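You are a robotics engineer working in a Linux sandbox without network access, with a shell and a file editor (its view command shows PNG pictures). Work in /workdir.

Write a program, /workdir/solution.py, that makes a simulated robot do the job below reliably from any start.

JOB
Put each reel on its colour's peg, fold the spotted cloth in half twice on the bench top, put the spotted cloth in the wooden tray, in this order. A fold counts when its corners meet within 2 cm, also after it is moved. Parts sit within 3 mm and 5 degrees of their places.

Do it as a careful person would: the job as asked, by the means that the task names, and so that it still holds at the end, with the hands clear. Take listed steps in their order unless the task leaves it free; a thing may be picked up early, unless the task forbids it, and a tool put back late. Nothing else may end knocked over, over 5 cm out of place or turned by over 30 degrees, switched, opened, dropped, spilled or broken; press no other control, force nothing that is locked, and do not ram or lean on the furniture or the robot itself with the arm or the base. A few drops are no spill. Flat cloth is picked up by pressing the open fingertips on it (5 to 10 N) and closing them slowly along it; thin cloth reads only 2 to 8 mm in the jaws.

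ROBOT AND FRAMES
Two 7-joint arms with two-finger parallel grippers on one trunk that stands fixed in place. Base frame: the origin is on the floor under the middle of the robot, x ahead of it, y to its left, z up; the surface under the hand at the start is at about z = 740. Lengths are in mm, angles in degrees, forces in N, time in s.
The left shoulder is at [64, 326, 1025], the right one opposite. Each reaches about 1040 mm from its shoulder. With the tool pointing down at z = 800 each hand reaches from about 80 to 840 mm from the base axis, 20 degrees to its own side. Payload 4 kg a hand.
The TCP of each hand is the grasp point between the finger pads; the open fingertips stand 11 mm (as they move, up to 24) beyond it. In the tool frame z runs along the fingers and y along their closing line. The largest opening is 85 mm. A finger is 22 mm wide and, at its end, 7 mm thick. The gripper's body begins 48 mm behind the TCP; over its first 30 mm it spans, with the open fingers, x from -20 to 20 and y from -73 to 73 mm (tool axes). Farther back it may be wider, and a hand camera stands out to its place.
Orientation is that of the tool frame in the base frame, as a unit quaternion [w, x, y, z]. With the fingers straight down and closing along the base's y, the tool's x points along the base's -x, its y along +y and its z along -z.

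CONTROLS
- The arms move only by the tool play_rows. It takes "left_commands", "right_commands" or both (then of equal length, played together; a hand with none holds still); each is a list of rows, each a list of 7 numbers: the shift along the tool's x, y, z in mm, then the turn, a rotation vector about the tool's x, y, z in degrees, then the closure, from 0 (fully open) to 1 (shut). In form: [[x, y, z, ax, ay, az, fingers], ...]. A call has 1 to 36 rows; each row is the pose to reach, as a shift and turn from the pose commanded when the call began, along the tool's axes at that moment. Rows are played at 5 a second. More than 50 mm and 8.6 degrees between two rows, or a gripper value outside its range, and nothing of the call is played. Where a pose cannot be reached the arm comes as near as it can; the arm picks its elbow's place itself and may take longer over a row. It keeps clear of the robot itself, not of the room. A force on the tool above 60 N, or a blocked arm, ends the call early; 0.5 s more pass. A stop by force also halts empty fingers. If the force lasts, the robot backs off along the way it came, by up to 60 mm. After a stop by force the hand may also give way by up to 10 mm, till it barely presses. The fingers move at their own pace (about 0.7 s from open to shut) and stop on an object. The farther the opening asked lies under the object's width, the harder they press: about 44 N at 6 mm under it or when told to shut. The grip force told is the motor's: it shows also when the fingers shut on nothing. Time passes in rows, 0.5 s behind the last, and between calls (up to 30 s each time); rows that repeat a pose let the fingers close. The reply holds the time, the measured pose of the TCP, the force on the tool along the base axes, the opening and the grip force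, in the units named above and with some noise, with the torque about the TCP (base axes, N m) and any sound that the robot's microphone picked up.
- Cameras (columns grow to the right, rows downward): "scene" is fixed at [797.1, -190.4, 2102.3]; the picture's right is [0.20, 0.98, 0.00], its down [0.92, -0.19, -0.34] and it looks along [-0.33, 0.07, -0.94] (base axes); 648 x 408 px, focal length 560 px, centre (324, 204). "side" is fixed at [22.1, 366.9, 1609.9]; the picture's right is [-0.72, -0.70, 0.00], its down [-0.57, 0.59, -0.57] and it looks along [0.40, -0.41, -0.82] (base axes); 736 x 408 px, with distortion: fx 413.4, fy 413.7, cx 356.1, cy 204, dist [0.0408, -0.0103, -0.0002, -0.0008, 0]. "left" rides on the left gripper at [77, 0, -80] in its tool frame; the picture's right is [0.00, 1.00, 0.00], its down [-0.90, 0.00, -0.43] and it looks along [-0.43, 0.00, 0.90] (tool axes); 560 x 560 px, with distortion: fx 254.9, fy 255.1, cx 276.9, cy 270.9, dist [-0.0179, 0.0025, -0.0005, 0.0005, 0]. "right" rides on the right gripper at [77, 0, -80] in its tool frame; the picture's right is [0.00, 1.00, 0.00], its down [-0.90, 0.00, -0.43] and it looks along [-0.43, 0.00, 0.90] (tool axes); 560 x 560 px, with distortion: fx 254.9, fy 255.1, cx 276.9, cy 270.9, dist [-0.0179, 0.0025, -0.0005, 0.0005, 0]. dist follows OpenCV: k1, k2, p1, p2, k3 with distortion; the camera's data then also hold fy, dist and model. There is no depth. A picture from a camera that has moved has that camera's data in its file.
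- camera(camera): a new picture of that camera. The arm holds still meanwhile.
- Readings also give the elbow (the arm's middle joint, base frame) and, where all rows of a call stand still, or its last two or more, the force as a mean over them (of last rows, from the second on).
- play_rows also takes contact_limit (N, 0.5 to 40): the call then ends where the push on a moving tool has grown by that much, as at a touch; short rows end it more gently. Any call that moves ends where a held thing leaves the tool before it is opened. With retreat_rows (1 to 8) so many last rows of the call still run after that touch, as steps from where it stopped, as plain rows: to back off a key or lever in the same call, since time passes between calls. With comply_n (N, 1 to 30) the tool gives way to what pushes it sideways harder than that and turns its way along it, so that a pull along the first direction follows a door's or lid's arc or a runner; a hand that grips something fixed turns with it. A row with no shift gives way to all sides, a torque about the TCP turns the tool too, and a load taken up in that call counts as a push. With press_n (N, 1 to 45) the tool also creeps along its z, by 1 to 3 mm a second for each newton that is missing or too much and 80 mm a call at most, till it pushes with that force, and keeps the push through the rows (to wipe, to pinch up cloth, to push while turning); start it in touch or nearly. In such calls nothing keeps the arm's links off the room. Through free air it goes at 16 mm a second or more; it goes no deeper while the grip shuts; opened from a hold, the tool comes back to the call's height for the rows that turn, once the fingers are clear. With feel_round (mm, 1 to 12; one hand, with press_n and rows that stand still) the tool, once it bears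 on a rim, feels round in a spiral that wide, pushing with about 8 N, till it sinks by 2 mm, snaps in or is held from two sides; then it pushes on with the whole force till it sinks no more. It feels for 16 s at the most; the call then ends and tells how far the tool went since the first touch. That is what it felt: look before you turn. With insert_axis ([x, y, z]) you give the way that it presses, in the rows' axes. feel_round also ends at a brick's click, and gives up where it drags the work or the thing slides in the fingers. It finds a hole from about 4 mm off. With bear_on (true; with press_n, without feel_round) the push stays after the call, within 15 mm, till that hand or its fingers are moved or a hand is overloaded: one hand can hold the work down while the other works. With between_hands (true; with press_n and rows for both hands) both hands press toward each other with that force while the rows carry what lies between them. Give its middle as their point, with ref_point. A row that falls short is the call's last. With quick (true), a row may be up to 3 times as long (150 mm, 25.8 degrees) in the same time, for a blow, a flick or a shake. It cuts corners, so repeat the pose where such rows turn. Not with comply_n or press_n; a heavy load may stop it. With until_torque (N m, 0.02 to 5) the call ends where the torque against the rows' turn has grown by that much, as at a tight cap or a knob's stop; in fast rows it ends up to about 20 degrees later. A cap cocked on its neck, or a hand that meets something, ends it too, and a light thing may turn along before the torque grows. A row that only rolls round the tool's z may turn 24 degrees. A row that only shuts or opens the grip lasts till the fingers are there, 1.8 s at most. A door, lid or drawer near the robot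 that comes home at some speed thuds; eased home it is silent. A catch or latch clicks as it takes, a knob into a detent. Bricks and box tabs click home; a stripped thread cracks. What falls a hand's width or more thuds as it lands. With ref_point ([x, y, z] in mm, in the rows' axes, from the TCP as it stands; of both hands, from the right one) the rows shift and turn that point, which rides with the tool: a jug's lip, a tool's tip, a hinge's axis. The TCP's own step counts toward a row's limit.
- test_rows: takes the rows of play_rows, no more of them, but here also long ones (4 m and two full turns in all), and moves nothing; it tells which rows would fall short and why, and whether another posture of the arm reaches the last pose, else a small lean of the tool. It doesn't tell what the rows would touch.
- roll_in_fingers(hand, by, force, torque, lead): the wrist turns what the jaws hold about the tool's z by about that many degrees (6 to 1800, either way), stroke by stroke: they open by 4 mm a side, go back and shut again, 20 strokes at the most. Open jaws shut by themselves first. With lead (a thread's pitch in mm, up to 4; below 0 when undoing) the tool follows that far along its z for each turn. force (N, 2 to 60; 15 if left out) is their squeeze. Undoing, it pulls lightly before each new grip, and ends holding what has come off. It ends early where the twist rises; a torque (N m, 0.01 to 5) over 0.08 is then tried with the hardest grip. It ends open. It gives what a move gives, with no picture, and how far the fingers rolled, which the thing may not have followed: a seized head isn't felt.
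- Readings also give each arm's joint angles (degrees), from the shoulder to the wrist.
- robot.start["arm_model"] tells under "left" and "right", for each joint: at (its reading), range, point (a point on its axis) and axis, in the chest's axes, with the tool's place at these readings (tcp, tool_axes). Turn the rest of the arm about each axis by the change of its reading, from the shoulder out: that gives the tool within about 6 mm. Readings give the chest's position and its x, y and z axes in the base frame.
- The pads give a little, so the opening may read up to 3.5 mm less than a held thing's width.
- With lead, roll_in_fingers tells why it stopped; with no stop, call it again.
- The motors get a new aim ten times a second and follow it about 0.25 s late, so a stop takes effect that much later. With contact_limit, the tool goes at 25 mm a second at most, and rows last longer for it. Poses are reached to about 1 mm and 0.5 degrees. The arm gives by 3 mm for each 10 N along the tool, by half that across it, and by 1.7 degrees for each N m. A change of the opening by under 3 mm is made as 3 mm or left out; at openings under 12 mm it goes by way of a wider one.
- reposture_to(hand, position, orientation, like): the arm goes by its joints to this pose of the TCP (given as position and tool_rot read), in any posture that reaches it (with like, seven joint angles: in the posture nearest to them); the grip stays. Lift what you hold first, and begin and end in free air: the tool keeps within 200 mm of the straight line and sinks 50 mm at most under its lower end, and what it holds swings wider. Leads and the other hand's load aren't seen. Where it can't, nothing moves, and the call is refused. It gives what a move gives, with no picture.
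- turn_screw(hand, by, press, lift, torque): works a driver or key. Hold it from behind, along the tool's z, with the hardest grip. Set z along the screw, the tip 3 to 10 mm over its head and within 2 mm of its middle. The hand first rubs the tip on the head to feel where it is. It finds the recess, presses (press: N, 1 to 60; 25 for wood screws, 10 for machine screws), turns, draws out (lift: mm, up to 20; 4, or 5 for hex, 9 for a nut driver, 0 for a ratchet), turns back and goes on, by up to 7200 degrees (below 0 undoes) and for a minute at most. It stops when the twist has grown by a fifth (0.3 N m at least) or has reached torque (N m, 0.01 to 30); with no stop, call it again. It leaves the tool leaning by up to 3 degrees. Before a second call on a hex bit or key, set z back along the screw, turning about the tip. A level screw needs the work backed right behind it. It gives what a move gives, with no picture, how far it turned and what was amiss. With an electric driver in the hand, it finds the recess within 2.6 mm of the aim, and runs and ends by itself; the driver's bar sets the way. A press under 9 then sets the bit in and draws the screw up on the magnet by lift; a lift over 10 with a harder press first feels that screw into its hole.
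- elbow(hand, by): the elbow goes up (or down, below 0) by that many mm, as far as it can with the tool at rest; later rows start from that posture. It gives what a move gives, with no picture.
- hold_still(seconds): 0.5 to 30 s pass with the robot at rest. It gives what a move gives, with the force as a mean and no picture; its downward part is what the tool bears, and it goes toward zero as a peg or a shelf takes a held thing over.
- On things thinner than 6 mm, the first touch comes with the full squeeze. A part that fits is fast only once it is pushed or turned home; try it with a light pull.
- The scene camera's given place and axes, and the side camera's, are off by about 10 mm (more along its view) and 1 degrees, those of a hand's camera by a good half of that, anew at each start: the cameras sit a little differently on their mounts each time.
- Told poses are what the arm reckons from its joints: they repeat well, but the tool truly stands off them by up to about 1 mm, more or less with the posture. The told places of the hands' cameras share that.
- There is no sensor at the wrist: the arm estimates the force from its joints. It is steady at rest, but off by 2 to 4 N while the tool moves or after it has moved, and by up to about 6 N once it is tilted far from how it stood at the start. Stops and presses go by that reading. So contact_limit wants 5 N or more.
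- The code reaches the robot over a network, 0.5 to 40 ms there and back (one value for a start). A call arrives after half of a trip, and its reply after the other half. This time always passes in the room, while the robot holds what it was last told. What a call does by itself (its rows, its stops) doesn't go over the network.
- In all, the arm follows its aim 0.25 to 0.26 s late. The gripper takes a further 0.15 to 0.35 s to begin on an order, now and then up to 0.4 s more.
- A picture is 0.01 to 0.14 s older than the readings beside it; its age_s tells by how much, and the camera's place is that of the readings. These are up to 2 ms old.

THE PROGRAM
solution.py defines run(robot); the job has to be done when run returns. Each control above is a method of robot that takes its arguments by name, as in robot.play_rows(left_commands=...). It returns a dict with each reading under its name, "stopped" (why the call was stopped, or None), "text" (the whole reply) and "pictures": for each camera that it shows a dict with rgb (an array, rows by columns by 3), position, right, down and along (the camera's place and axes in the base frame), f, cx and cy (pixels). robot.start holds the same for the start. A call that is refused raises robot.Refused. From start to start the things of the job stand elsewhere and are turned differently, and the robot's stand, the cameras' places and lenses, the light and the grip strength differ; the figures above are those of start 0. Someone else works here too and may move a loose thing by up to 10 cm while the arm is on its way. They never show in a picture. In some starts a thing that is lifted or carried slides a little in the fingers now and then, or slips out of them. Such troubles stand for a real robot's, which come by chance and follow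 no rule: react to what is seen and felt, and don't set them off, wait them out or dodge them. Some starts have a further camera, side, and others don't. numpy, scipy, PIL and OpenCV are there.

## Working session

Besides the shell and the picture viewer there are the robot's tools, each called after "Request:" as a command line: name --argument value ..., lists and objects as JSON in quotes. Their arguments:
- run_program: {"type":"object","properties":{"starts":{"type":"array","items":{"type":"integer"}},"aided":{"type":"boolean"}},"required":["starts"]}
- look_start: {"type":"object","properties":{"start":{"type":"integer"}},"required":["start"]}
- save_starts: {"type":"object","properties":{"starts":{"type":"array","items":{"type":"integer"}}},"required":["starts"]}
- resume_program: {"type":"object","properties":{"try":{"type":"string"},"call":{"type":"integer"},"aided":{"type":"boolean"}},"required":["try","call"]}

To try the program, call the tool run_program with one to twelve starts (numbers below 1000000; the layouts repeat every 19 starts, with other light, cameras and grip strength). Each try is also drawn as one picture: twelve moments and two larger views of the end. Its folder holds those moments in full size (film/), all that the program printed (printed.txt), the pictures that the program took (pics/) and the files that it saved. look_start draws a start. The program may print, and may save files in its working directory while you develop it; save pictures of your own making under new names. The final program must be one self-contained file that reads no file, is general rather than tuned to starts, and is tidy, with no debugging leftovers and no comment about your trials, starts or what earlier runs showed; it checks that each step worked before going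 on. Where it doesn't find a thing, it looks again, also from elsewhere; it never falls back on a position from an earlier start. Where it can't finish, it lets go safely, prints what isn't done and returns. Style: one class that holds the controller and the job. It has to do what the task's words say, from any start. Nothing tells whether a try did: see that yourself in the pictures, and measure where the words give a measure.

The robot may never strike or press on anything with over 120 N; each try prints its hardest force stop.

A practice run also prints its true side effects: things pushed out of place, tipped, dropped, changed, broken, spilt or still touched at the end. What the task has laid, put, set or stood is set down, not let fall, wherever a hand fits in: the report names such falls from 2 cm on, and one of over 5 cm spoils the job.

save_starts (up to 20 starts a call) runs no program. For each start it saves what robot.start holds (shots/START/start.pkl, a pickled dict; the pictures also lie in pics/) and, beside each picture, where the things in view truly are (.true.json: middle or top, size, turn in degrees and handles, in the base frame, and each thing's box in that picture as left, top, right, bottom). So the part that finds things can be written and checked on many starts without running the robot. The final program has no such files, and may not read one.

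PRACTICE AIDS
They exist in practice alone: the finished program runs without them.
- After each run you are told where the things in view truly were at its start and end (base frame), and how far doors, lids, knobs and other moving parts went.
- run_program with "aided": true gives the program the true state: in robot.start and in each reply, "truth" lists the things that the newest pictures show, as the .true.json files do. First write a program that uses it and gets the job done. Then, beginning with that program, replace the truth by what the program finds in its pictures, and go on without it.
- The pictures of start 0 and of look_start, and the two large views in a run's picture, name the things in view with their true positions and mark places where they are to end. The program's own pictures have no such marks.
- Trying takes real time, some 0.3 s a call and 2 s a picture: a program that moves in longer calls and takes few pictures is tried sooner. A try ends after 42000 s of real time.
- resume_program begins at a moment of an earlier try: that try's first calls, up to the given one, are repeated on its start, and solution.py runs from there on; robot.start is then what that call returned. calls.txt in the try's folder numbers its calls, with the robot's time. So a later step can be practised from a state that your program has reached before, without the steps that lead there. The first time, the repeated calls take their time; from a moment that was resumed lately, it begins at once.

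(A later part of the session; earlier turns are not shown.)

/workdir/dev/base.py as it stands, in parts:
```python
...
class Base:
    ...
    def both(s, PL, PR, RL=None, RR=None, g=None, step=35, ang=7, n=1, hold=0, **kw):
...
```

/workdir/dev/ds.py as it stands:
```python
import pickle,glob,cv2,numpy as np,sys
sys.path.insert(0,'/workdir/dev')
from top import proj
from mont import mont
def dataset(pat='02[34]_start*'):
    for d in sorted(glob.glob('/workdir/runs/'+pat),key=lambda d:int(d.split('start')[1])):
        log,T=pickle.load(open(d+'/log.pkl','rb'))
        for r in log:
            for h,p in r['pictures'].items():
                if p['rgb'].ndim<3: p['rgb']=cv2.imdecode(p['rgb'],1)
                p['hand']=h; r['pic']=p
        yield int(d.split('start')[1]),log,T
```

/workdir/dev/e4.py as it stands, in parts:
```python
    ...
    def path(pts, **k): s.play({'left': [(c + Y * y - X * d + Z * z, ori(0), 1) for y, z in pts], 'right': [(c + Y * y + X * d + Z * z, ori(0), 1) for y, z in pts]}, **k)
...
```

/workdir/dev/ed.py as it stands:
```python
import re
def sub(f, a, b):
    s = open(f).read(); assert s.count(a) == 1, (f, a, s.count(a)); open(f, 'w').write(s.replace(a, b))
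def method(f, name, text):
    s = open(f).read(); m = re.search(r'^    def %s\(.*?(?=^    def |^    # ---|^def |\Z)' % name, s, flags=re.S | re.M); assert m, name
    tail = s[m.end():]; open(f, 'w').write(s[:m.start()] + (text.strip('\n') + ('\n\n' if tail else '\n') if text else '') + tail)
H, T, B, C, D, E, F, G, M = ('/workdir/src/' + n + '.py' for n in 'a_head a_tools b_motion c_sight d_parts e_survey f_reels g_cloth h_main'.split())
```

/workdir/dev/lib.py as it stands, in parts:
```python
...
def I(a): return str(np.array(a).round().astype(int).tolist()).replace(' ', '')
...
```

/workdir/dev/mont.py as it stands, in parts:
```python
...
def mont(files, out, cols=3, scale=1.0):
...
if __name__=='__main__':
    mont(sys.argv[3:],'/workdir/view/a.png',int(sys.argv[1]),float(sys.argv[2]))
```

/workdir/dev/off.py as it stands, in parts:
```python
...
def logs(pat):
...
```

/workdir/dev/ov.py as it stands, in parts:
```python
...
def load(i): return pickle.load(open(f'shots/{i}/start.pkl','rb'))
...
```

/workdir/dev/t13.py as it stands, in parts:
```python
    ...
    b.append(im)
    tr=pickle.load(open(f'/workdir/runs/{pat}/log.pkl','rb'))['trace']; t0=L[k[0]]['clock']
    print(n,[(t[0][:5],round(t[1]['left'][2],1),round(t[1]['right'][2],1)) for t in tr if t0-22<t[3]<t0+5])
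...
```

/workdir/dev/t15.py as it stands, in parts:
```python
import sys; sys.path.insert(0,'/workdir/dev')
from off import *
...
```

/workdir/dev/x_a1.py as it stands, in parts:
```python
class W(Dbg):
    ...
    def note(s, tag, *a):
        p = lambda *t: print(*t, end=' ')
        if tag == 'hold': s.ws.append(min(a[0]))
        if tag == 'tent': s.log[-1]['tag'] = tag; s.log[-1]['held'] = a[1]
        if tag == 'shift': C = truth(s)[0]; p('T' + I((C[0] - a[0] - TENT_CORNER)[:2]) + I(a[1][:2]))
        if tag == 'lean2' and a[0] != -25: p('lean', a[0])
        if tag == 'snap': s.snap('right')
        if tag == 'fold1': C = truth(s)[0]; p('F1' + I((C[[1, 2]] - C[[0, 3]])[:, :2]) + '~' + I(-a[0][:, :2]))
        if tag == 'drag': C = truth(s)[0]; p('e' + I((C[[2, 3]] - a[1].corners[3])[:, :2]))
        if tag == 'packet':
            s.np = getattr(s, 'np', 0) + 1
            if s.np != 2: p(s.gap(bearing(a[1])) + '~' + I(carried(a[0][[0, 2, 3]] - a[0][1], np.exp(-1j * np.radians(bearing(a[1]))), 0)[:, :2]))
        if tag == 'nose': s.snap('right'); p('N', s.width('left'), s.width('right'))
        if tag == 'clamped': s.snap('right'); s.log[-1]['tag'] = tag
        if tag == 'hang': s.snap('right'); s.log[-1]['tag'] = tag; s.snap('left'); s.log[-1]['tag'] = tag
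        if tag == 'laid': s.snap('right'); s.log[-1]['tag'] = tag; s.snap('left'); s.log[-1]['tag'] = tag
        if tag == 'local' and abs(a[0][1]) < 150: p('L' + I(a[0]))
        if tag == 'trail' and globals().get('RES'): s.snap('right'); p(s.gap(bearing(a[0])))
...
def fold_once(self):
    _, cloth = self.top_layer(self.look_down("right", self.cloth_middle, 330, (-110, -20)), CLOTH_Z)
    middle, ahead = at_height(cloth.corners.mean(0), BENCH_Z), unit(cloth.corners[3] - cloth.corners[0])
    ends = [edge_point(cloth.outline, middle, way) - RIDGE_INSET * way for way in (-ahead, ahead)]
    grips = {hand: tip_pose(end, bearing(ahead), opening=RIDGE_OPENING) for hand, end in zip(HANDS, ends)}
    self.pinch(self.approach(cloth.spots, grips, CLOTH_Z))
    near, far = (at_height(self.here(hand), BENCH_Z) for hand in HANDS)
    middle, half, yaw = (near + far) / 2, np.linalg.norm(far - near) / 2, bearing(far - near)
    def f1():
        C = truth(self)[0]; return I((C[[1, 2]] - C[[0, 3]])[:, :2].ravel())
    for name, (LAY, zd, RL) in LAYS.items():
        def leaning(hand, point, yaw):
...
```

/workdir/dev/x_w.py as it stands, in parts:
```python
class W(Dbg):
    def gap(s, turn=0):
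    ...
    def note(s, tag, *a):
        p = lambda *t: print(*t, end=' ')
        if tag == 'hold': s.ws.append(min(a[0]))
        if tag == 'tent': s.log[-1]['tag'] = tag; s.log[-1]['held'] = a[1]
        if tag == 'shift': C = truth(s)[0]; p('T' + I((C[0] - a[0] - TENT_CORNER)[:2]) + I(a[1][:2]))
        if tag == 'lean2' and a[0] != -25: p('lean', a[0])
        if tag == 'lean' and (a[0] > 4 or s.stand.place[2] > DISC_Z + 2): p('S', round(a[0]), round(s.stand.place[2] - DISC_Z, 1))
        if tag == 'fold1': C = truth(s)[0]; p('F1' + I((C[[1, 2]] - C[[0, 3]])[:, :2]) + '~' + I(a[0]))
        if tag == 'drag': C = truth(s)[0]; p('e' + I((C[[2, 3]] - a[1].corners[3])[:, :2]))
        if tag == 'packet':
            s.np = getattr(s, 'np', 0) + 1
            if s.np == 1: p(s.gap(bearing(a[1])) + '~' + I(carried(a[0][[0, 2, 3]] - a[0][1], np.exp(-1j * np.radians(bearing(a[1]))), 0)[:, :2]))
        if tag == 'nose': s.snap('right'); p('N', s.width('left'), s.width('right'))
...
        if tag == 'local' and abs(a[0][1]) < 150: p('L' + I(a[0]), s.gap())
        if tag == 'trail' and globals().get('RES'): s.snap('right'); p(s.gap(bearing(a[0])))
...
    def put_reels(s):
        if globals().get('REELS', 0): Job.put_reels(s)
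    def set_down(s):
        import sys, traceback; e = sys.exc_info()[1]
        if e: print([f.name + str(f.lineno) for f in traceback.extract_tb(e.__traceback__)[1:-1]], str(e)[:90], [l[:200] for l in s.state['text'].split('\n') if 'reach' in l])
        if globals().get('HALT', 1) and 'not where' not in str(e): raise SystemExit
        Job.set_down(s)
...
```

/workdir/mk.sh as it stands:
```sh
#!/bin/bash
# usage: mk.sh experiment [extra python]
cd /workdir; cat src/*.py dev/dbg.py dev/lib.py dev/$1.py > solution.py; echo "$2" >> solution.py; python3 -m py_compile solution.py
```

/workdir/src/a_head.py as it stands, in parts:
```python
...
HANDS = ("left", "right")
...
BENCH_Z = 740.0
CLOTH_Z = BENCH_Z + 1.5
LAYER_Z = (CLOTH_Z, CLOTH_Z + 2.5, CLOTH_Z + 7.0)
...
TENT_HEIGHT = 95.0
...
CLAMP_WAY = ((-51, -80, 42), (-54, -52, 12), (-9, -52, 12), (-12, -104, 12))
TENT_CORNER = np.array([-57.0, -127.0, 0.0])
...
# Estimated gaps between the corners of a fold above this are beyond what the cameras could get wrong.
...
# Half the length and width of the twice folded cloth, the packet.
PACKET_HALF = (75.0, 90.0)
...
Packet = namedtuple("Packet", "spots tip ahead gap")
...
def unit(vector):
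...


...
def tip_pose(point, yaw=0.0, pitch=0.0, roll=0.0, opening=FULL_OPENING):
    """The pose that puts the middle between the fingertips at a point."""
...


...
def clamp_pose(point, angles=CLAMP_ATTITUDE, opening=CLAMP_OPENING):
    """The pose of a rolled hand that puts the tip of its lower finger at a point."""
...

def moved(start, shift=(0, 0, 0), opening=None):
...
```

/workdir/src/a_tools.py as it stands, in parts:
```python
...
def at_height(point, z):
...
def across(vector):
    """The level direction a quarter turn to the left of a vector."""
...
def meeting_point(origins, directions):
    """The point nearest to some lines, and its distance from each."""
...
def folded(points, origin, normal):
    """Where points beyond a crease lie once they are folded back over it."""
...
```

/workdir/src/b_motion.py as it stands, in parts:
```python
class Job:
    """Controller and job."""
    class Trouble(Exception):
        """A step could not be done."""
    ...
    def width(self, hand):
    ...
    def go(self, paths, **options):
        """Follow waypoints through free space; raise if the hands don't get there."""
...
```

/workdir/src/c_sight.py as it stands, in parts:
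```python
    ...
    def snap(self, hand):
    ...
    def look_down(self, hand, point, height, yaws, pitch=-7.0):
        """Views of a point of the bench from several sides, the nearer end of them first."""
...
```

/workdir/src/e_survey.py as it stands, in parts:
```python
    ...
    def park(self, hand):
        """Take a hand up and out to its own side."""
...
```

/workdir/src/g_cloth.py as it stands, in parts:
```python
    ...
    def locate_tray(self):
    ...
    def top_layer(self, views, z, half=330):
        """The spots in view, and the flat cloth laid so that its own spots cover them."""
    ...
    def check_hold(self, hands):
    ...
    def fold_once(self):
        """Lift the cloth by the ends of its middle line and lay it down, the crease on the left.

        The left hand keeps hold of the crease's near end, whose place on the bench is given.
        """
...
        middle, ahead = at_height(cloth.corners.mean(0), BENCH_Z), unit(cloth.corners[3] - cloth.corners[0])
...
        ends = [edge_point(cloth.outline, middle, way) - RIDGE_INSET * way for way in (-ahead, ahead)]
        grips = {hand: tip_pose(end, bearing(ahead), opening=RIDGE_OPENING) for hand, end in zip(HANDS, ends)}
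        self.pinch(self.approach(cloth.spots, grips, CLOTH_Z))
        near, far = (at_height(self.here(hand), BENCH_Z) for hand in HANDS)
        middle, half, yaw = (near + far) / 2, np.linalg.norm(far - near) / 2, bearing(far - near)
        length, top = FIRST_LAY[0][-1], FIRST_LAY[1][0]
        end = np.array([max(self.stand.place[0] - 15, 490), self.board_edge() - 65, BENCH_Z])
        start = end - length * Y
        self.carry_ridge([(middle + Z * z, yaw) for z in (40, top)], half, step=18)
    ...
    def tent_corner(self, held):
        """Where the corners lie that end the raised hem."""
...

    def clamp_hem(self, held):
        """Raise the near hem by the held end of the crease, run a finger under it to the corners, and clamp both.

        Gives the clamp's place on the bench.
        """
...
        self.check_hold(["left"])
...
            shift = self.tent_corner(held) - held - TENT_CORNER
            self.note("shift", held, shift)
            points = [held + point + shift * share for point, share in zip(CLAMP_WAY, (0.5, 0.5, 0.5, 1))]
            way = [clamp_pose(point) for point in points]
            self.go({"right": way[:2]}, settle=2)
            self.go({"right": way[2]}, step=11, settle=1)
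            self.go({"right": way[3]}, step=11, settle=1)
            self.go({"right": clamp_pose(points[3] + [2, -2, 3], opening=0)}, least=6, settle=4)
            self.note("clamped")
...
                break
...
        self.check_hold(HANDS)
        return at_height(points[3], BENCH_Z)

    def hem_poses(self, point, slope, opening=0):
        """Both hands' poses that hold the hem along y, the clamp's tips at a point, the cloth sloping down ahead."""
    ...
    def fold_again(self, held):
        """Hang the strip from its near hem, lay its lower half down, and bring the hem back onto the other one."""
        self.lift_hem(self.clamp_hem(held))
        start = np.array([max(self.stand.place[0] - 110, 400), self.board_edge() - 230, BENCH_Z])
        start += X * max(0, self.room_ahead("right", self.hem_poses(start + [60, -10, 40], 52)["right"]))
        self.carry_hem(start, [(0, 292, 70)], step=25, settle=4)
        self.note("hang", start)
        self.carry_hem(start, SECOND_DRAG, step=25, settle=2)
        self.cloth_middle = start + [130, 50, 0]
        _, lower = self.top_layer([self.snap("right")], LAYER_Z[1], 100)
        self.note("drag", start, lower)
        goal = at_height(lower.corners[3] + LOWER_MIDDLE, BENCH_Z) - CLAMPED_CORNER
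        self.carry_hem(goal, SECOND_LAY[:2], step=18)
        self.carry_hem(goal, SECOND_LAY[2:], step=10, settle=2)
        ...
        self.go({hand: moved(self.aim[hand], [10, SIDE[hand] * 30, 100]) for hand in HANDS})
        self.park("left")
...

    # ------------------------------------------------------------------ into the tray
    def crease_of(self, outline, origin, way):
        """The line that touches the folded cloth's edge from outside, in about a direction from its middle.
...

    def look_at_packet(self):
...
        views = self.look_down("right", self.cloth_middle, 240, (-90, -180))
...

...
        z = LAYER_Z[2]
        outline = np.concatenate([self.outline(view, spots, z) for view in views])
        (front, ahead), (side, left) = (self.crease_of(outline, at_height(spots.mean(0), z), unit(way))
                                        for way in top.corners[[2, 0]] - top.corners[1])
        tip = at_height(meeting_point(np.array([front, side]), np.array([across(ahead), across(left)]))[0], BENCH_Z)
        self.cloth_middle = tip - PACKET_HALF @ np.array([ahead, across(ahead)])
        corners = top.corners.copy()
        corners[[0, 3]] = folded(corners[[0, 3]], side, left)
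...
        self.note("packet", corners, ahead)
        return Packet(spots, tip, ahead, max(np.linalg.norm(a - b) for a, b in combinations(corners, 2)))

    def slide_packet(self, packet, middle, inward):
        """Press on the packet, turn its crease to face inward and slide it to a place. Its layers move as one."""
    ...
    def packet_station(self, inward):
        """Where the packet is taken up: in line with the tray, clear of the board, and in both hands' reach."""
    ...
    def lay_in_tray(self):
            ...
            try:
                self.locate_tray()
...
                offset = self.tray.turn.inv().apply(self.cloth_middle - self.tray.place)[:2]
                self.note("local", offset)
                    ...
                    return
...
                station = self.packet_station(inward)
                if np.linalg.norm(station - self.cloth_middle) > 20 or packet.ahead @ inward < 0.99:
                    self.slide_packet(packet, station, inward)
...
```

Request:
resume_program --try "089_start1" --call 68 --aided true

```text
start 1: the program ran to its end; ended at 120 s after 14 calls; force stops 0; side effects: cover cloth is still touched; picture: runs/092_start1/film.png
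truly, at the start (base frame, mm): red waxed thread reel middle [313.0, 4.0, 754.0], turned -89.0 degrees; yellow waxed thread reel middle [478.0, 118.0, 769.0], turned -160.0 degrees; blue waxed thread reel middle [329.0, 127.0, 760.0], turned -171.0 degrees; green waxed thread reel middle [423.0, 154.0, 764.0], turned 129.0 degrees; black waxed thread reel middle [534.0, 74.0, 769.0], turned -113.0 degrees; spotted cloth middle [568.0, -244.0, 741.0], its own corners [[479.0, -20.0, 757.0], [368.0, -361.0, 741.0], [650.0, -462.0, 741.0], [761.0, -118.0, 742.0]], 100% lying open; bench top top [685.0, -305.0, 740.0], turned -90.0 degrees; sewing tray top [491.0, -572.0, 745.0], turned -90.0 degrees; reel stand middle [485.0, 10.0, 771.0], turned -90.0 degrees; reel board middle [485.0, 50.0, 747.0], turned -90.0 degrees; wooden tray middle [491.0, -572.0, 752.0], turned -90.0 degrees
truly, at the end (base frame, mm): red waxed thread reel middle [313.0, 4.0, 754.0], turned -89.0 degrees; yellow waxed thread reel middle [478.0, 118.0, 769.0], turned -160.0 degrees; blue waxed thread reel middle [329.0, 127.0, 760.0], turned -171.0 degrees; green waxed thread reel middle [423.0, 154.0, 764.0], turned 129.0 degrees; black waxed thread reel middle [534.0, 74.0, 769.0], turned -113.0 degrees; spotted cloth middle [721.0, -169.0, 743.0], its own corners [[569.0, -263.0, 741.0], [574.0, -260.0, 743.0], [874.0, -255.0, 741.0], [866.0, -234.0, 741.0]], 51% lying open; bench top top [685.0, -305.0, 740.0], turned -90.0 degrees; sewing tray top [491.0, -572.0, 745.0], turned -90.0 degrees; reel stand middle [485.0, 10.0, 771.0], turned -90.0 degrees; reel board middle [485.0, 50.0, 747.0], turned -90.0 degrees
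[5,4,7,-21] [-156,-135] 2.4 [5,3,8,-21] [-155,-134] 16.4 [5,3,8,-21] [-155,-134] 16.4 [5,3,8,-21] [-155,-134] 16.4 [5,3,8,-21] [-155,-134] 16.4
```

```bash
cd /workdir; cat > /tmp/e3.py <<'EOF'
import sys; sys.path.insert(0,'/workdir/dev')
from ed import *
sub(G,'''        _, cloth = self.top_layer(self.look_down("right", self.cloth_middle, 330, (-110, -20)), CLOTH_Z)
        middle, ahead = at_height(cloth.corners.mean(0), BENCH_Z), unit(cloth.corners[3] - cloth.corners[0])
''','''        spots, cloth = self.top_layer(self.look_down("right", self.cloth_middle, 330, (-110, -20)), CLOTH_Z)
        middle, ahead = at_height(cloth.corners.mean(0), BENCH_Z), unit(cloth.corners[3] - cloth.corners[0])
        self.cloth_middle = middle
        self.note("spread", np.ptp(spots @ across(ahead)))
        if np.ptp(spots @ across(ahead)) < 210:
            raise self.Trouble("the cloth does not lie open")
''')
method(G,'clamp_hem','''
    def clamp_hem(self, held):
        """Raise the near hem by the held end of the crease, run a finger under it to the corners, and clamp both.

        Gives the clamp's place on the bench.
        """
        tent = [tip_pose(held + t * np.array([0, -5, TENT_HEIGHT]), 0, 0, -45 * t, 0) for t in (0.3, 0.6, 1)]
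        self.go({"left": tent}, step=15, settle=3)
        self.check_hold(["left"])
        for attempts_left in (2, 1, 0):
            shift = self.tent_corner(held) - held - TENT_CORNER
            self.note("shift", held, shift)
            points = [held + point + shift * share for point, share in zip(CLAMP_WAY, (0.5, 0.5, 0.5, 1))]
            way = [clamp_pose(point) for point in points]
            self.go({"right": way[:2]}, settle=2)
            self.go({"right": way[2]}, step=11, settle=1)
            self.go({"right": way[3]}, step=11, settle=1)
            self.go({"right": clamp_pose(points[3] + [2, -2, 3], opening=0)}, least=6, settle=4)
            self.note("clamped")
            if self.width("right") > TWO_LAYERS or not attempts_left:
                break
            self.go({"right": way[3]}, least=3, settle=2)
            self.go({"right": [clamp_pose(points[3] - 55 * X), moved(way[0], Z * 50)]}, step=11)
        self.check_hold(HANDS)
        return at_height(points[3], BENCH_Z)
''')
sub(G,'''        self.park("left")
        self.note("fold2")
''','''        self.park("left")
        if all(self.creases(*self.look_at_packet()).gap > WORST_GAP for _ in range(2)):
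            raise self.Trouble("the corners of the second fold do not meet")
''')
method(G,'look_at_packet','''
    def look_at_packet(self):
        """Find the twice folded cloth by its top quarter. Gives the views, the spots seen and the cloth laid on them."""
        views = self.look_down("right", self.cloth_middle, 240, (-90, -180))
        spots, top = self.top_layer(views, LAYER_Z[2], 240)
        self.cloth_middle = at_height(np.array([3, 9, 3, 1]) @ top.corners / 16, BENCH_Z)
        return views, spots, top

    def creases(self, views, spots, top):
        """Measure a packet on the bench. The hidden corners are the top layer's, folded over the creases seen."""
        z = LAYER_Z[2]
        outline = np.concatenate([self.outline(view, spots, z) for view in views])
        (front, ahead), (side, left) = (self.crease_of(outline, at_height(spots.mean(0), z), unit(way))
                                        for way in top.corners[[2, 0]] - top.corners[1])
        tip = at_height(meeting_point(np.array([front, side]), np.array([across(ahead), across(left)]))[0], BENCH_Z)
        self.cloth_middle = tip - PACKET_HALF @ np.array([ahead, across(ahead)])
        corners = top.corners.copy()
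        corners[[0, 3]] = folded(corners[[0, 3]], side, left)
        corners[[2, 3]] = folded(corners[[2, 3]], front + CREASE_BULGE * ahead, ahead)
        self.note("packet", corners, ahead)
        return Packet(spots, tip, ahead, max(np.linalg.norm(a - b) for a, b in combinations(corners, 2)))
''')
sub(G,'''        self.check_hold(["left"])
        nose = tip''','''        self.check_hold(["left"])
        self.locate_tray()
        nose = tip''')
sub(G,'''                packet, inward = self.look_at_packet(), self.tray.turn.apply(-Y)
''','''                sight = self.look_at_packet()
''')
sub(G,'''                station = self.packet_station(inward)
                if''','''                packet, inward = self.creases(*sight), self.tray.turn.apply(-Y)
                station = self.packet_station(inward)
                if''')
sub(H,'''WORST_GAP = 30.0
''','''WORST_GAP = 35.0
# How much cloth the round of the last crease takes up, and the least opening of jaws that hold two layers.
CREASE_BULGE, TWO_LAYERS = 4.0, 1.5
''')
W='/workdir/dev/x_w.py'
sub(W,"if s.np != 2: p(","if s.np == 1: p(")
sub(W,"p('L' + I(a[0]))","p('L' + I(a[0]), s.gap())")
sub(W,"        if tag == 'clamped': s.snap('right'); s.log[-1]['tag'] = tag\n","        if tag == 'clamped': p('C', s.width('right'))\n        if tag == 'spread' and a[0] < 280: p('spread', round(a[0]))\n")
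sub(W,"        if tag == 'hang': s.snap('right'); s.log[-1]['tag'] = tag; s.snap('left'); s.log[-1]['tag'] = tag\n","")
sub(W,"        if tag == 'laid': s.snap('right'); s.log[-1]['tag'] = tag; s.snap('left'); s.log[-1]['tag'] = tag\n","")
sub(W,"        if tag == 'snap': s.snap('right')\n","")
sub(W,"    def put_reels(s):","    def unwind(s, h):\n        if s.cloth: print('U' + h[0], end=' ')\n        Job.unwind(s, h)\n    def put_reels(s):")
sub(W,"[l[:200] for l in","str(e)[:90], [l[:200] for l in")
EOF
python3 /tmp/e3.py; ./mk.sh x_w "REELS=1; HALT=0"
```

```text
(no output)
```

Request:
run_program --starts '[61,67,0,3,6,7,8,9]' --aided true

```text
start 61: the program ran to its end; ended at 634 s after 465 calls; force stops 0; side effects: none; picture: runs/093_start61/film.png
truly, at the start (base frame, mm): red waxed thread reel middle [382.0, 173.0, 769.0], turned 170.0 degrees; yellow waxed thread reel middle [562.0, 138.0, 754.0], turned 92.0 degrees; blue waxed thread reel middle [313.0, 222.0, 754.0], turned 1.0 degrees; green waxed thread reel middle [332.0, 139.0, 769.0], turned 77.0 degrees; black waxed thread reel middle [225.0, 161.0, 760.0], turned 166.0 degrees; spotted cloth middle [420.0, -163.0, 741.0], its own corners [[348.0, 64.0, 750.0], [211.0, -265.0, 741.0], [486.0, -387.0, 741.0], [620.0, -51.0, 742.0]], 100% lying open; bench top top [585.0, -255.0, 740.0], turned -90.0 degrees; sewing tray top [352.0, -515.0, 745.0], turned -89.0 degrees; reel board middle [385.0, 100.0, 747.0], turned -90.0 degrees; reel stand middle [385.0, 57.0, 775.0], turned -89.0 degrees; wooden tray middle [352.0, -515.0, 752.0], turned -89.0 degrees
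truly, at the end (base frame, mm): red waxed thread reel middle [287.0, 63.0, 783.0], turned 170.0 degrees; yellow waxed thread reel middle [336.0, 63.0, 783.0], turned 156.0 degrees; blue waxed thread reel middle [385.0, 65.0, 783.0], turned 84.0 degrees; green waxed thread reel middle [434.0, 65.0, 783.0], turned 77.0 degrees; black waxed thread reel middle [483.0, 66.0, 783.0], turned 166.0 degrees; spotted cloth middle [354.0, -531.0, 749.0], its own corners [[271.0, -451.0, 748.0], [273.0, -465.0, 752.0], [266.0, -461.0, 746.0], [270.0, -459.0, 748.0]], 27% lying open; bench top top [585.0, -255.0, 740.0], turned -90.0 degrees; sewing tray top [352.0, -515.0, 745.0], turned -89.0 degrees; wooden tray middle [352.0, -515.0, 752.0], turned -89.0 degrees; reel board middle [385.0, 104.0, 747.0], turned -89.0 degrees; reel stand middle [385.0, 64.0, 771.0], turned -89.0 degrees; teal t-shirt middle [579.0, -746.0, 772.0], its own corners (two of the hem, then the upper outer ends) [[492.0, -753.0, 742.0], [564.0, -741.0, 741.0], [624.0, -844.0, 741.0], [520.0, -670.0, 741.0]], the middle of its top edge [666.0, -769.0, 742.0], 21% lying open
S 11 2.3 Ul S 9 2.4 Trying again: the yellow reel has moved.
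Trying again: the yellow reel has moved.
Trying again: the yellow reel has moved.
Trying again: the yellow reel has moved.
Trying again: the yellow reel has moved.
F1[[11,0],[6,-5]]~[10,-13] T[-4,3][-3,3] C 2.3 e[[3,-2],[0,1]] G15[[-14,-5],[-3,-6],[-6,-4]]~[[-9,-4],[-11,-2],[-3,3]] Ur N 3.3 3.3 L[9,-22] G15[[-2,14],[-7,4],[-3,6]] Done.
wmin 2.3

start 67: the program ran to its end; ended at 571 s after 397 calls; force stops 0; side effects: none; picture: runs/093_start67/film.png
truly, at the start (base frame, mm): red waxed thread reel middle [391.0, 276.0, 754.0], turned -5.0 degrees; yellow waxed thread reel middle [325.0, 230.0, 769.0], turned -177.0 degrees; blue waxed thread reel middle [235.0, 246.0, 760.0], turned 47.0 degrees; green waxed thread reel middle [544.0, 140.0, 760.0], turned -27.0 degrees; black waxed thread reel middle [471.0, 189.0, 769.0], turned -109.0 degrees; spotted cloth middle [441.0, -107.0, 741.0], its own corners [[332.0, 105.0, 754.0], [253.0, -240.0, 741.0], [543.0, -316.0, 741.0], [621.0, 38.0, 742.0]], 100% lying open; bench top top [585.0, -205.0, 740.0], turned -90.0 degrees; sewing tray top [332.0, -463.0, 745.0], turned -89.0 degrees; reel stand middle [384.0, 134.0, 769.0], turned 91.0 degrees; reel board middle [385.0, 150.0, 747.0], turned -90.0 degrees
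truly, at the end (base frame, mm): red waxed thread reel middle [289.0, 107.0, 788.0], turned 9.0 degrees; yellow waxed thread reel middle [338.0, 106.0, 788.0], turned -177.0 degrees; blue waxed thread reel middle [387.0, 107.0, 788.0], turned 47.0 degrees; green waxed thread reel middle [436.0, 107.0, 788.0], turned -27.0 degrees; black waxed thread reel middle [485.0, 107.0, 788.0], turned -109.0 degrees; spotted cloth middle [331.0, -469.0, 750.0], its own corners [[247.0, -387.0, 750.0], [250.0, -399.0, 752.0], [247.0, -393.0, 746.0], [254.0, -393.0, 748.0]], 27% lying open; bench top top [585.0, -205.0, 740.0], turned -90.0 degrees; sewing tray top [332.0, -463.0, 745.0], turned -89.0 degrees; wooden tray middle [332.0, -463.0, 752.0], turned -89.0 degrees; reel board middle [385.0, 150.0, 747.0], turned -90.0 degrees; teal t-shirt middle [579.0, -696.0, 772.0], its own corners (two of the hem, then the upper outer ends) [[491.0, -704.0, 742.0], [564.0, -691.0, 741.0], [624.0, -794.0, 741.0], [520.0, -620.0, 741.0]], the middle of its top edge [666.0, -719.0, 742.0], 21% lying open; reel stand middle [387.0, 107.0, 776.0], turned -90.0 degrees
S 90 3.7 Ul S 89 3.7 S 0 4.1 S 0 4.4 S 0 4.0 F1[[7,1],[8,-7]]~[7,-4] T[1,3][0,2] C 2.4 e[[-2,-3],[-1,4]] G13[[-12,-3],[-8,-3],[-7,4]]~[[-2,-11],[-12,0],[-9,8]] Ur Ur N 2.8 3.2 L[3,-10] G13[[-3,12],[-3,6],[4,6]] Done.
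wmin 2.0

start 0: the program ran to its end; ended at 533 s after 409 calls; force stops 0; side effects: none; picture: runs/093_start0/film.png
truly, at the start (base frame, mm): red waxed thread reel middle [431.0, 271.0, 769.0], turned -25.0 degrees; yellow waxed thread reel middle [553.0, 245.0, 769.0], turned -90.0 degrees; blue waxed thread reel middle [354.0, 322.0, 754.0], turned 174.0 degrees; green waxed thread reel middle [299.0, 238.0, 769.0], turned -101.0 degrees; black waxed thread reel middle [426.0, 216.0, 769.0], turned -104.0 degrees; spotted cloth middle [501.0, -94.0, 741.0], its own corners [[370.0, 112.0, 741.0], [327.0, -248.0, 741.0], [624.0, -292.0, 741.0], [667.0, 68.0, 742.0]], 100% lying open; bench top top [635.0, -155.0, 740.0], turned -90.0 degrees; sewing tray top [391.0, -423.0, 745.0], turned -95.0 degrees; reel board middle [435.0, 200.0, 747.0], turned -90.0 degrees; reel stand middle [435.0, 160.0, 771.0], turned -90.0 degrees; wooden tray middle [391.0, -423.0, 752.0], turned -95.0 degrees
truly, at the end (base frame, mm): red waxed thread reel middle [337.0, 160.0, 783.0], turned -24.0 degrees; yellow waxed thread reel middle [387.0, 160.0, 783.0], turned -25.0 degrees; blue waxed thread reel middle [436.0, 160.0, 783.0], turned 124.0 degrees; green waxed thread reel middle [484.0, 160.0, 783.0], turned -105.0 degrees; black waxed thread reel middle [533.0, 159.0, 783.0], turned -34.0 degrees; spotted cloth middle [389.0, -440.0, 749.0], its own corners [[314.0, -349.0, 749.0], [315.0, -363.0, 752.0], [311.0, -360.0, 746.0], [315.0, -360.0, 748.0]], 27% lying open; bench top top [635.0, -155.0, 740.0], turned -90.0 degrees; sewing tray top [391.0, -423.0, 745.0], turned -95.0 degrees; wooden tray middle [391.0, -423.0, 752.0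], turned -95.0 degrees; reel board middle [435.0, 200.0, 747.0], turned -90.0 degrees; reel stand middle [435.0, 160.0, 771.0], turned -90.0 degrees; teal t-shirt middle [629.0, -646.0, 772.0], its own corners (two of the hem, then the upper outer ends) [[541.0, -654.0, 742.0], [614.0, -641.0, 741.0], [674.0, -744.0, 741.0], [570.0, -570.0, 741.0]], the middle of its top edge [716.0, -669.0, 742.0], 21% lying open
Trying again: the reel slipped out of the fingers.
F1[[5,4],[6,-7]]~[9,-2] T[2,-1][-1,-1] C 2.4 e[[1,-4],[1,1]] G14[[-13,-4],[-5,-7],[-5,-2]]~[[-6,-9],[-10,-3],[-3,-5]] Ur N 2.8 3.6 L[9,-22] G14[[-1,14],[-4,3],[0,3]] Done.
wmin 2.0

start 3: the program ran to its end; ended at 559 s after 411 calls; force stops 0; side effects: none; picture: runs/093_start3/film.png
truly, at the start (base frame, mm): red waxed thread reel middle [385.0, 145.0, 769.0], turned -90.0 degrees; yellow waxed thread reel middle [543.0, 57.0, 760.0], turned -76.0 degrees; blue waxed thread reel middle [217.0, 138.0, 754.0], turned -93.0 degrees; green waxed thread reel middle [313.0, 200.0, 760.0], turned -44.0 degrees; black waxed thread reel middle [444.0, 145.0, 769.0], turned -90.0 degrees; spotted cloth middle [462.0, -204.0, 741.0], its own corners [[321.0, -5.0, 741.0], [295.0, -366.0, 741.0], [594.0, -396.0, 741.0], [620.0, -35.0, 742.0]], 100% lying open; bench top top [585.0, -255.0, 740.0], turned -90.0 degrees; sewing tray top [384.0, -513.0, 745.0], turned -85.0 degrees; reel stand middle [385.0, 60.0, 771.0], turned -90.0 degrees; reel board middle [385.0, 100.0, 747.0], turned -90.0 degrees; wooden tray middle [384.0, -513.0, 752.0], turned -85.0 degrees
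truly, at the end (base frame, mm): red waxed thread reel middle [287.0, 60.0, 783.0], turned -85.0 degrees; yellow waxed thread reel middle [336.0, 60.0, 783.0], turned -76.0 degrees; blue waxed thread reel middle [385.0, 59.0, 783.0], turned 5.0 degrees; green waxed thread reel middle [434.0, 60.0, 783.0], turned -45.0 degrees; black waxed thread reel middle [483.0, 60.0, 783.0], turned -90.0 degrees; spotted cloth middle [381.0, -520.0, 754.0], its own corners [[302.0, -444.0, 749.0], [305.0, -458.0, 753.0], [298.0, -451.0, 746.0], [304.0, -452.0, 748.0]], 21% lying open; bench top top [585.0, -255.0, 740.0], turned -90.0 degrees; sewing tray top [384.0, -513.0, 745.0], turned -85.0 degrees; wooden tray middle [384.0, -513.0, 752.0], turned -85.0 degrees; reel board middle [385.0, 100.0, 747.0], turned -90.0 degrees; reel stand middle [385.0, 60.0, 771.0], turned -90.0 degrees; teal t-shirt middle [579.0, -746.0, 772.0], its own corners (two of the hem, then the upper outer ends) [[492.0, -753.0, 742.0], [564.0, -741.0, 741.0], [624.0, -844.0, 741.0], [520.0, -670.0, 741.0]], the middle of its top edge [666.0, -769.0, 742.0], 21% lying open
Trying again: the green reel does not go onto its peg.
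Trying again: the blue reel has moved.
Trying again: the blue reel has moved.
F1[[6,3],[6,-8]]~[2,-6] T[0,1][-1,0] C 2.2 e[[0,-4],[0,2]] G14[[-13,-4],[-6,-7],[-6,-1]]~[[-14,-2],[-10,-5],[4,-11]] Ur N 3.0 10.4 L[2,-22] G15[[-3,14],[-7,7],[-1,6]] Done.
wmin 2.2

start 6: the program ran to its end; ended at 466 s after 357 calls; force stops 0; side effects: none; picture: runs/093_start6/film.png
truly, at the start (base frame, mm): red waxed thread reel middle [439.0, 184.0, 769.0], turned -25.0 degrees; yellow waxed thread reel middle [553.0, 145.0, 769.0], turned -90.0 degrees; blue waxed thread reel middle [304.0, 109.0, 769.0], turned 94.0 degrees; green waxed thread reel middle [272.0, 217.0, 754.0], turned 14.0 degrees; black waxed thread reel middle [412.0, 125.0, 769.0], turned 111.0 degrees; spotted cloth middle [511.0, -200.0, 741.0], its own corners [[408.0, 19.0, 752.0], [318.0, -330.0, 741.0], [607.0, -412.0, 741.0], [696.0, -61.0, 742.0]], 100% lying open; bench top top [635.0, -255.0, 740.0], turned -90.0 degrees; sewing tray top [445.0, -515.0, 745.0], turned -90.0 degrees; reel board middle [435.0, 100.0, 747.0], turned -90.0 degrees; reel stand middle [435.0, 60.0, 771.0], turned -90.0 degrees; wooden tray middle [445.0, -515.0, 752.0], turned -90.0 degrees
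truly, at the end (base frame, mm): red waxed thread reel middle [337.0, 59.0, 783.0], turned -15.0 degrees; yellow waxed thread reel middle [385.0, 60.0, 783.0], turned -89.0 degrees; blue waxed thread reel middle [435.0, 60.0, 783.0], turned 124.0 degrees; green waxed thread reel middle [484.0, 60.0, 783.0], turned -4.0 degrees; black waxed thread reel middle [533.0, 60.0, 783.0], turned 141.0 degrees; spotted cloth middle [444.0, -531.0, 749.0], its own corners [[362.0, -447.0, 749.0], [364.0, -462.0, 752.0], [360.0, -457.0, 746.0], [365.0, -457.0, 748.0]], 27% lying open; bench top top [635.0, -255.0, 740.0], turned -90.0 degrees; sewing tray top [445.0, -515.0, 745.0], turned -90.0 degrees; wooden tray middle [445.0, -515.0, 752.0], turned -90.0 degrees; reel board middle [435.0, 100.0, 747.0], turned -90.0 degrees; reel stand middle [435.0, 60.0, 771.0], turned -90.0 degrees; teal t-shirt middle [629.0, -746.0, 772.0], its own corners (two of the hem, then the upper outer ends) [[542.0, -753.0, 742.0], [614.0, -741.0, 741.0], [674.0, -844.0, 741.0], [570.0, -670.0, 741.0]], the middle of its top edge [716.0, -769.0, 742.0], 21% lying open
Trying again: the yellow reel has moved.
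Trying again: the reel slipped out of the fingers.
F1[[6,4],[7,-6]]~[7,-7] T[-2,7][-2,6] C 2.4 e[[2,-5],[1,0]] G14[[-13,-4],[-3,-5],[-4,0]]~[[-4,-3],[-1,-8],[3,-3]] N 2.8 3.2 L[7,-23] G15[[-2,15],[-4,5],[1,5]] Done.
wmin 2.4

start 7: the program ran to its end; ended at 490 s after 355 calls; force stops 0; side effects: none; picture: runs/093_start7/film.png
truly, at the start (base frame, mm): red waxed thread reel middle [440.0, 265.0, 754.0], turned -6.0 degrees; yellow waxed thread reel middle [528.0, 189.0, 769.0], turned -165.0 degrees; blue waxed thread reel middle [279.0, 239.0, 760.0], turned 156.0 degrees; green waxed thread reel middle [380.0, 263.0, 754.0], turned 176.0 degrees; black waxed thread reel middle [426.0, 162.0, 769.0], turned 82.0 degrees; spotted cloth middle [489.0, -204.0, 744.0], its own corners [[398.0, 21.0, 741.0], [292.0, -326.0, 742.0], [571.0, -411.0, 746.0], [681.0, -77.0, 742.0]], 100% lying open; bench top top [635.0, -205.0, 740.0], turned -90.0 degrees; sewing tray top [470.0, -455.0, 745.0], turned -87.0 degrees; reel board middle [435.0, 150.0, 747.0], turned -90.0 degrees; reel stand middle [435.0, 110.0, 771.0], turned -90.0 degrees; wooden tray middle [470.0, -455.0, 752.0], turned -87.0 degrees
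truly, at the end (base frame, mm): red waxed thread reel middle [336.0, 111.0, 783.0], turned -55.0 degrees; yellow waxed thread reel middle [385.0, 111.0, 783.0], turned -165.0 degrees; blue waxed thread reel middle [434.0, 111.0, 783.0], turned 155.0 degrees; green waxed thread reel middle [483.0, 111.0, 783.0], turned 125.0 degrees; black waxed thread reel middle [532.0, 111.0, 783.0], turned 162.0 degrees; spotted cloth middle [473.0, -463.0, 750.0], its own corners [[391.0, -380.0, 749.0], [396.0, -391.0, 752.0], [385.0, -390.0, 746.0], [392.0, -390.0, 748.0]], 28% lying open; bench top top [635.0, -205.0, 740.0], turned -90.0 degrees; sewing tray top [470.0, -455.0, 745.0], turned -87.0 degrees; wooden tray middle [470.0, -455.0, 752.0], turned -87.0 degrees; reel board middle [435.0, 150.0, 747.0], turned -90.0 degrees; reel stand middle [434.0, 111.0, 771.0], turned -90.0 degrees; teal t-shirt middle [629.0, -696.0, 772.0], its own corners (two of the hem, then the upper outer ends) [[542.0, -703.0, 742.0], [614.0, -691.0, 741.0], [674.0, -794.0, 741.0], [570.0, -620.0, 741.0]], the middle of its top edge [716.0, -719.0, 742.0], 21% lying open
Trying again: the red reel has moved.
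Ul F1[[6,4],[6,-9]]~[12,-15] T[-3,5][-3,4] C 2.5 e[[0,-6],[0,2]] G14[[-12,-6],[-5,-12],[-5,-5]]~[[-9,-8],[-10,-9],[-1,-9]] Ur N 3.2 3.2 L[11,-16] G13[[-5,11],[-11,1],[-4,1]] Done.
wmin 2.5

start 8: the program ran to its end; ended at 598 s after 436 calls; force stops 0; side effects: none; picture: runs/093_start8/film.png
truly, at the start (base frame, mm): red waxed thread reel middle [442.0, 280.0, 769.0], turned 138.0 degrees; yellow waxed thread reel middle [602.0, 228.0, 754.0], turned -92.0 degrees; blue waxed thread reel middle [255.0, 270.0, 754.0], turned 96.0 degrees; green waxed thread reel middle [343.0, 266.0, 769.0], turned -67.0 degrees; black waxed thread reel middle [520.0, 238.0, 769.0], turned -38.0 degrees; spotted cloth middle [524.0, -117.0, 741.0], its own corners [[456.0, 114.0, 748.0], [314.0, -217.0, 742.0], [590.0, -321.0, 772.0], [728.0, -9.0, 742.0]], 100% lying open; bench top top [635.0, -155.0, 740.0], turned -90.0 degrees; sewing tray top [436.0, -404.0, 745.0], turned -102.0 degrees; reel board middle [435.0, 200.0, 747.0], turned -90.0 degrees; reel stand middle [435.0, 160.0, 771.0], turned -90.0 degrees; wooden tray middle [436.0, -404.0, 752.0], turned -102.0 degrees
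truly, at the end (base frame, mm): red waxed thread reel middle [337.0, 159.0, 783.0], turned 138.0 degrees; yellow waxed thread reel middle [386.0, 160.0, 783.0], turned -75.0 degrees; blue waxed thread reel middle [435.0, 160.0, 783.0], turned -174.0 degrees; green waxed thread reel middle [484.0, 160.0, 783.0], turned -74.0 degrees; black waxed thread reel middle [533.0, 160.0, 783.0], turned -27.0 degrees; spotted cloth middle [439.0, -411.0, 753.0], its own corners [[389.0, -310.0, 749.0], [386.0, -329.0, 755.0], [387.0, -316.0, 746.0], [391.0, -318.0, 748.0]], 21% lying open; bench top top [635.0, -155.0, 740.0], turned -90.0 degrees; sewing tray top [436.0, -403.0, 745.0], turned -102.0 degrees; wooden tray middle [436.0, -403.0, 752.0], turned -102.0 degrees; reel board middle [435.0, 200.0, 747.0], turned -90.0 degrees; reel stand middle [435.0, 160.0, 771.0], turned -90.0 degrees; teal t-shirt middle [629.0, -646.0, 772.0], its own corners (two of the hem, then the upper outer ends) [[541.0, -654.0, 742.0], [614.0, -641.0, 741.0], [674.0, -744.0, 741.0], [570.0, -570.0, 741.0]], the middle of its top edge [716.0, -669.0, 742.0], 21% lying open
Trying again: the reel slipped out of the fingers.
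F1[[6,3],[7,-5]]~[7,-3] T[-1,2][0,2] C 2.4 e[[-2,-1],[-1,3]] G14[[-13,-5],[-7,-1],[-7,3]]~[[-9,-3],[-8,-1],[1,-5]] Ur Ur N 2.4 6.5 Trying again: the cloth's spots are not recognised.
['look_at_packet1307'] the cloth's spots are not recognised []
Trying again: the cloth's spots are not recognised.
['look_at_packet1307'] the cloth's spots are not recognised []
Ur Trying again: the cloth's spots are not recognised.
['look_at_packet1307'] the cloth's spots are not recognised []
Trying again: the cloth's spots are not recognised.
['look_at_packet1307'] the cloth's spots are not recognised []
Ur Trying again: the cloth's spots are not recognised.
['look_at_packet1307'] the cloth's spots are not recognised []
Trying again: the cloth's spots are not recognised.
['look_at_packet1307'] the cloth's spots are not recognised []
[] the cloth is not in the tray []
Stopped: the cloth is not in the tray. Not done: the cloth in the tray.
wmin 2.4

start 9: the program ran to its end; ended at 434 s after 329 calls; force stops 0; side effects: none; picture: runs/093_start9/film.png
truly, at the start (base frame, mm): red waxed thread reel middle [490.0, 263.0, 769.0], turned 51.0 degrees; yellow waxed thread reel middle [606.0, 226.0, 769.0], turned -14.0 degrees; blue waxed thread reel middle [352.0, 268.0, 769.0], turned 127.0 degrees; green waxed thread reel middle [426.0, 245.0, 769.0], turned -90.0 degrees; black waxed thread reel middle [544.0, 245.0, 769.0], turned -90.0 degrees; spotted cloth middle [543.0, -103.0, 742.0], its own corners [[418.0, 106.0, 741.0], [366.0, -253.0, 741.0], [648.0, -301.0, 753.0], [713.0, 54.0, 742.0]], 100% lying open; bench top top [685.0, -155.0, 740.0], turned -90.0 degrees; sewing tray top [520.0, -401.0, 745.0], turned -80.0 degrees; reel stand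 middle [485.0, 160.0, 771.0], turned -90.0 degrees; reel board middle [485.0, 200.0, 747.0], turned -90.0 degrees
truly, at the end (base frame, mm): red waxed thread reel middle [387.0, 160.0, 783.0], turned 51.0 degrees; yellow waxed thread reel middle [435.0, 160.0, 783.0], turned -4.0 degrees; blue waxed thread reel middle [484.0, 160.0, 783.0], turned 127.0 degrees; green waxed thread reel middle [533.0, 160.0, 783.0], turned -90.0 degrees; black waxed thread reel middle [582.0, 159.0, 783.0], turned -90.0 degrees; spotted cloth middle [436.0, 15.0, 745.0], its own corners [[331.0, 66.0, 744.0], [339.0, 52.0, 747.0], [332.0, 60.0, 741.0], [335.0, 61.0, 743.0]], 28% lying open; bench top top [685.0, -155.0, 740.0], turned -90.0 degrees; sewing tray top [520.0, -401.0, 745.0], turned -80.0 degrees; reel stand middle [484.0, 160.0, 771.0], turned -90.0 degrees; reel board middle [484.0, 200.0, 747.0], turned -90.0 degrees; wooden tray middle [520.0, -401.0, 752.0], turned -80.0 degrees
F1[[6,2],[6,-7]]~[6,-13] T[-2,1][-1,-2] C 2.2 e[[-1,0],[0,4]] G14[[-12,-6],[-6,-5],[-6,-1]]~[[38,-1],[-7,43],[-26,113]] Trying again: the cloth is not in the fingers.
['clamp_packet1358', 'pinch1129'] the cloth is not in the fingers []
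Ur Trying again: a move ended early (out of reach).
['look_at_packet1306', 'look_down480', 'look_at473', 'travel437'] a move ended early (out of reach) ['right hand out of reach, approached as far as the arm can: row 13 (row 13: the arm would meet the other arm; short by 6.0 mm and 1.0 degrees)']
Trying again: a move ended early (stopped in row 3 (left hand): the arm was blocked (hand on the other arm); the commanded pose is now the measured one).
['slide_packet1328', 'touch_down1103'] a move ended early (stopped in row 3 (left hand): the arm was blocked (hand on the other a []
Trying again: a move ended early (out of reach).
['locate_tray1074', 'look_down480', 'look_at473', 'travel434', 'rise401'] a move ended early (out of reach) ['right hand out of reach, approached as far as the arm can: row 1 (row 1: the arm would meet the other arm; short by 31.0 mm and 0.0 degrees)']
Trying again: a move ended early (out of reach).
['locate_tray1074', 'look_down480', 'look_at473', 'travel434', 'rise401'] a move ended early (out of reach) ['right hand out of reach, approached as far as the arm can: row 1 (row 1: the arm would meet the other arm; short by 23.0 mm and 0.0 degrees)']
Trying again: a move ended early (out of reach).
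['locate_tray1074', 'look_down480', 'look_at473', 'travel434', 'rise401'] a move ended early (out of reach) ['right hand out of reach, approached as far as the arm can: row 1 (row 1: the arm would meet the other arm; short by 23.0 mm and 0.0 degrees)']
[] the cloth is not in the tray ['right hand out of reach, approached as far as the arm can: row 1 (row 1: the arm would meet the other arm; short by 13.0 mm and 0.0 degrees)']
Stopped: the cloth is not in the tray. Not done: the cloth in the tray.
wmin 0.0
```

```bash
cd /workdir; cat > dev/t16.py <<'EOF'
import sys; sys.path.insert(0,'/workdir/dev')
from off import *
from mont import mont
a=[]
for pat,keys in (('093_start3',0),('093_start8',0),('093_start9',1)):
  for n,s,L in logs(pat):
    tr=pickle.load(open(f'/workdir/runs/{pat}/log.pkl','rb'))['trace']
    t0=[t[3] for t in tr if t[0]=='pinch'][2 if 0 else -1]
    k=max(i for i,v in enumerate(L) if v['clock']<t0)
    idx=[k-1,k,k+3,k+6] if not keys else [k-2,k-1,k,k+3]
    for i in idx:
        v=L[min(i,len(L)-1)]; im=v['rgb'][:,:,::-1].copy(); cv2.putText(im,f"{n} {v['hand']} {v['clock']:.0f}",(15,35),0,0.9,(0,0,255),2); a.append(im)
mont(a,'/workdir/view/a.png',4,0.65)
EOF
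python3 dev/t16.py
```

```text
(no output)
```

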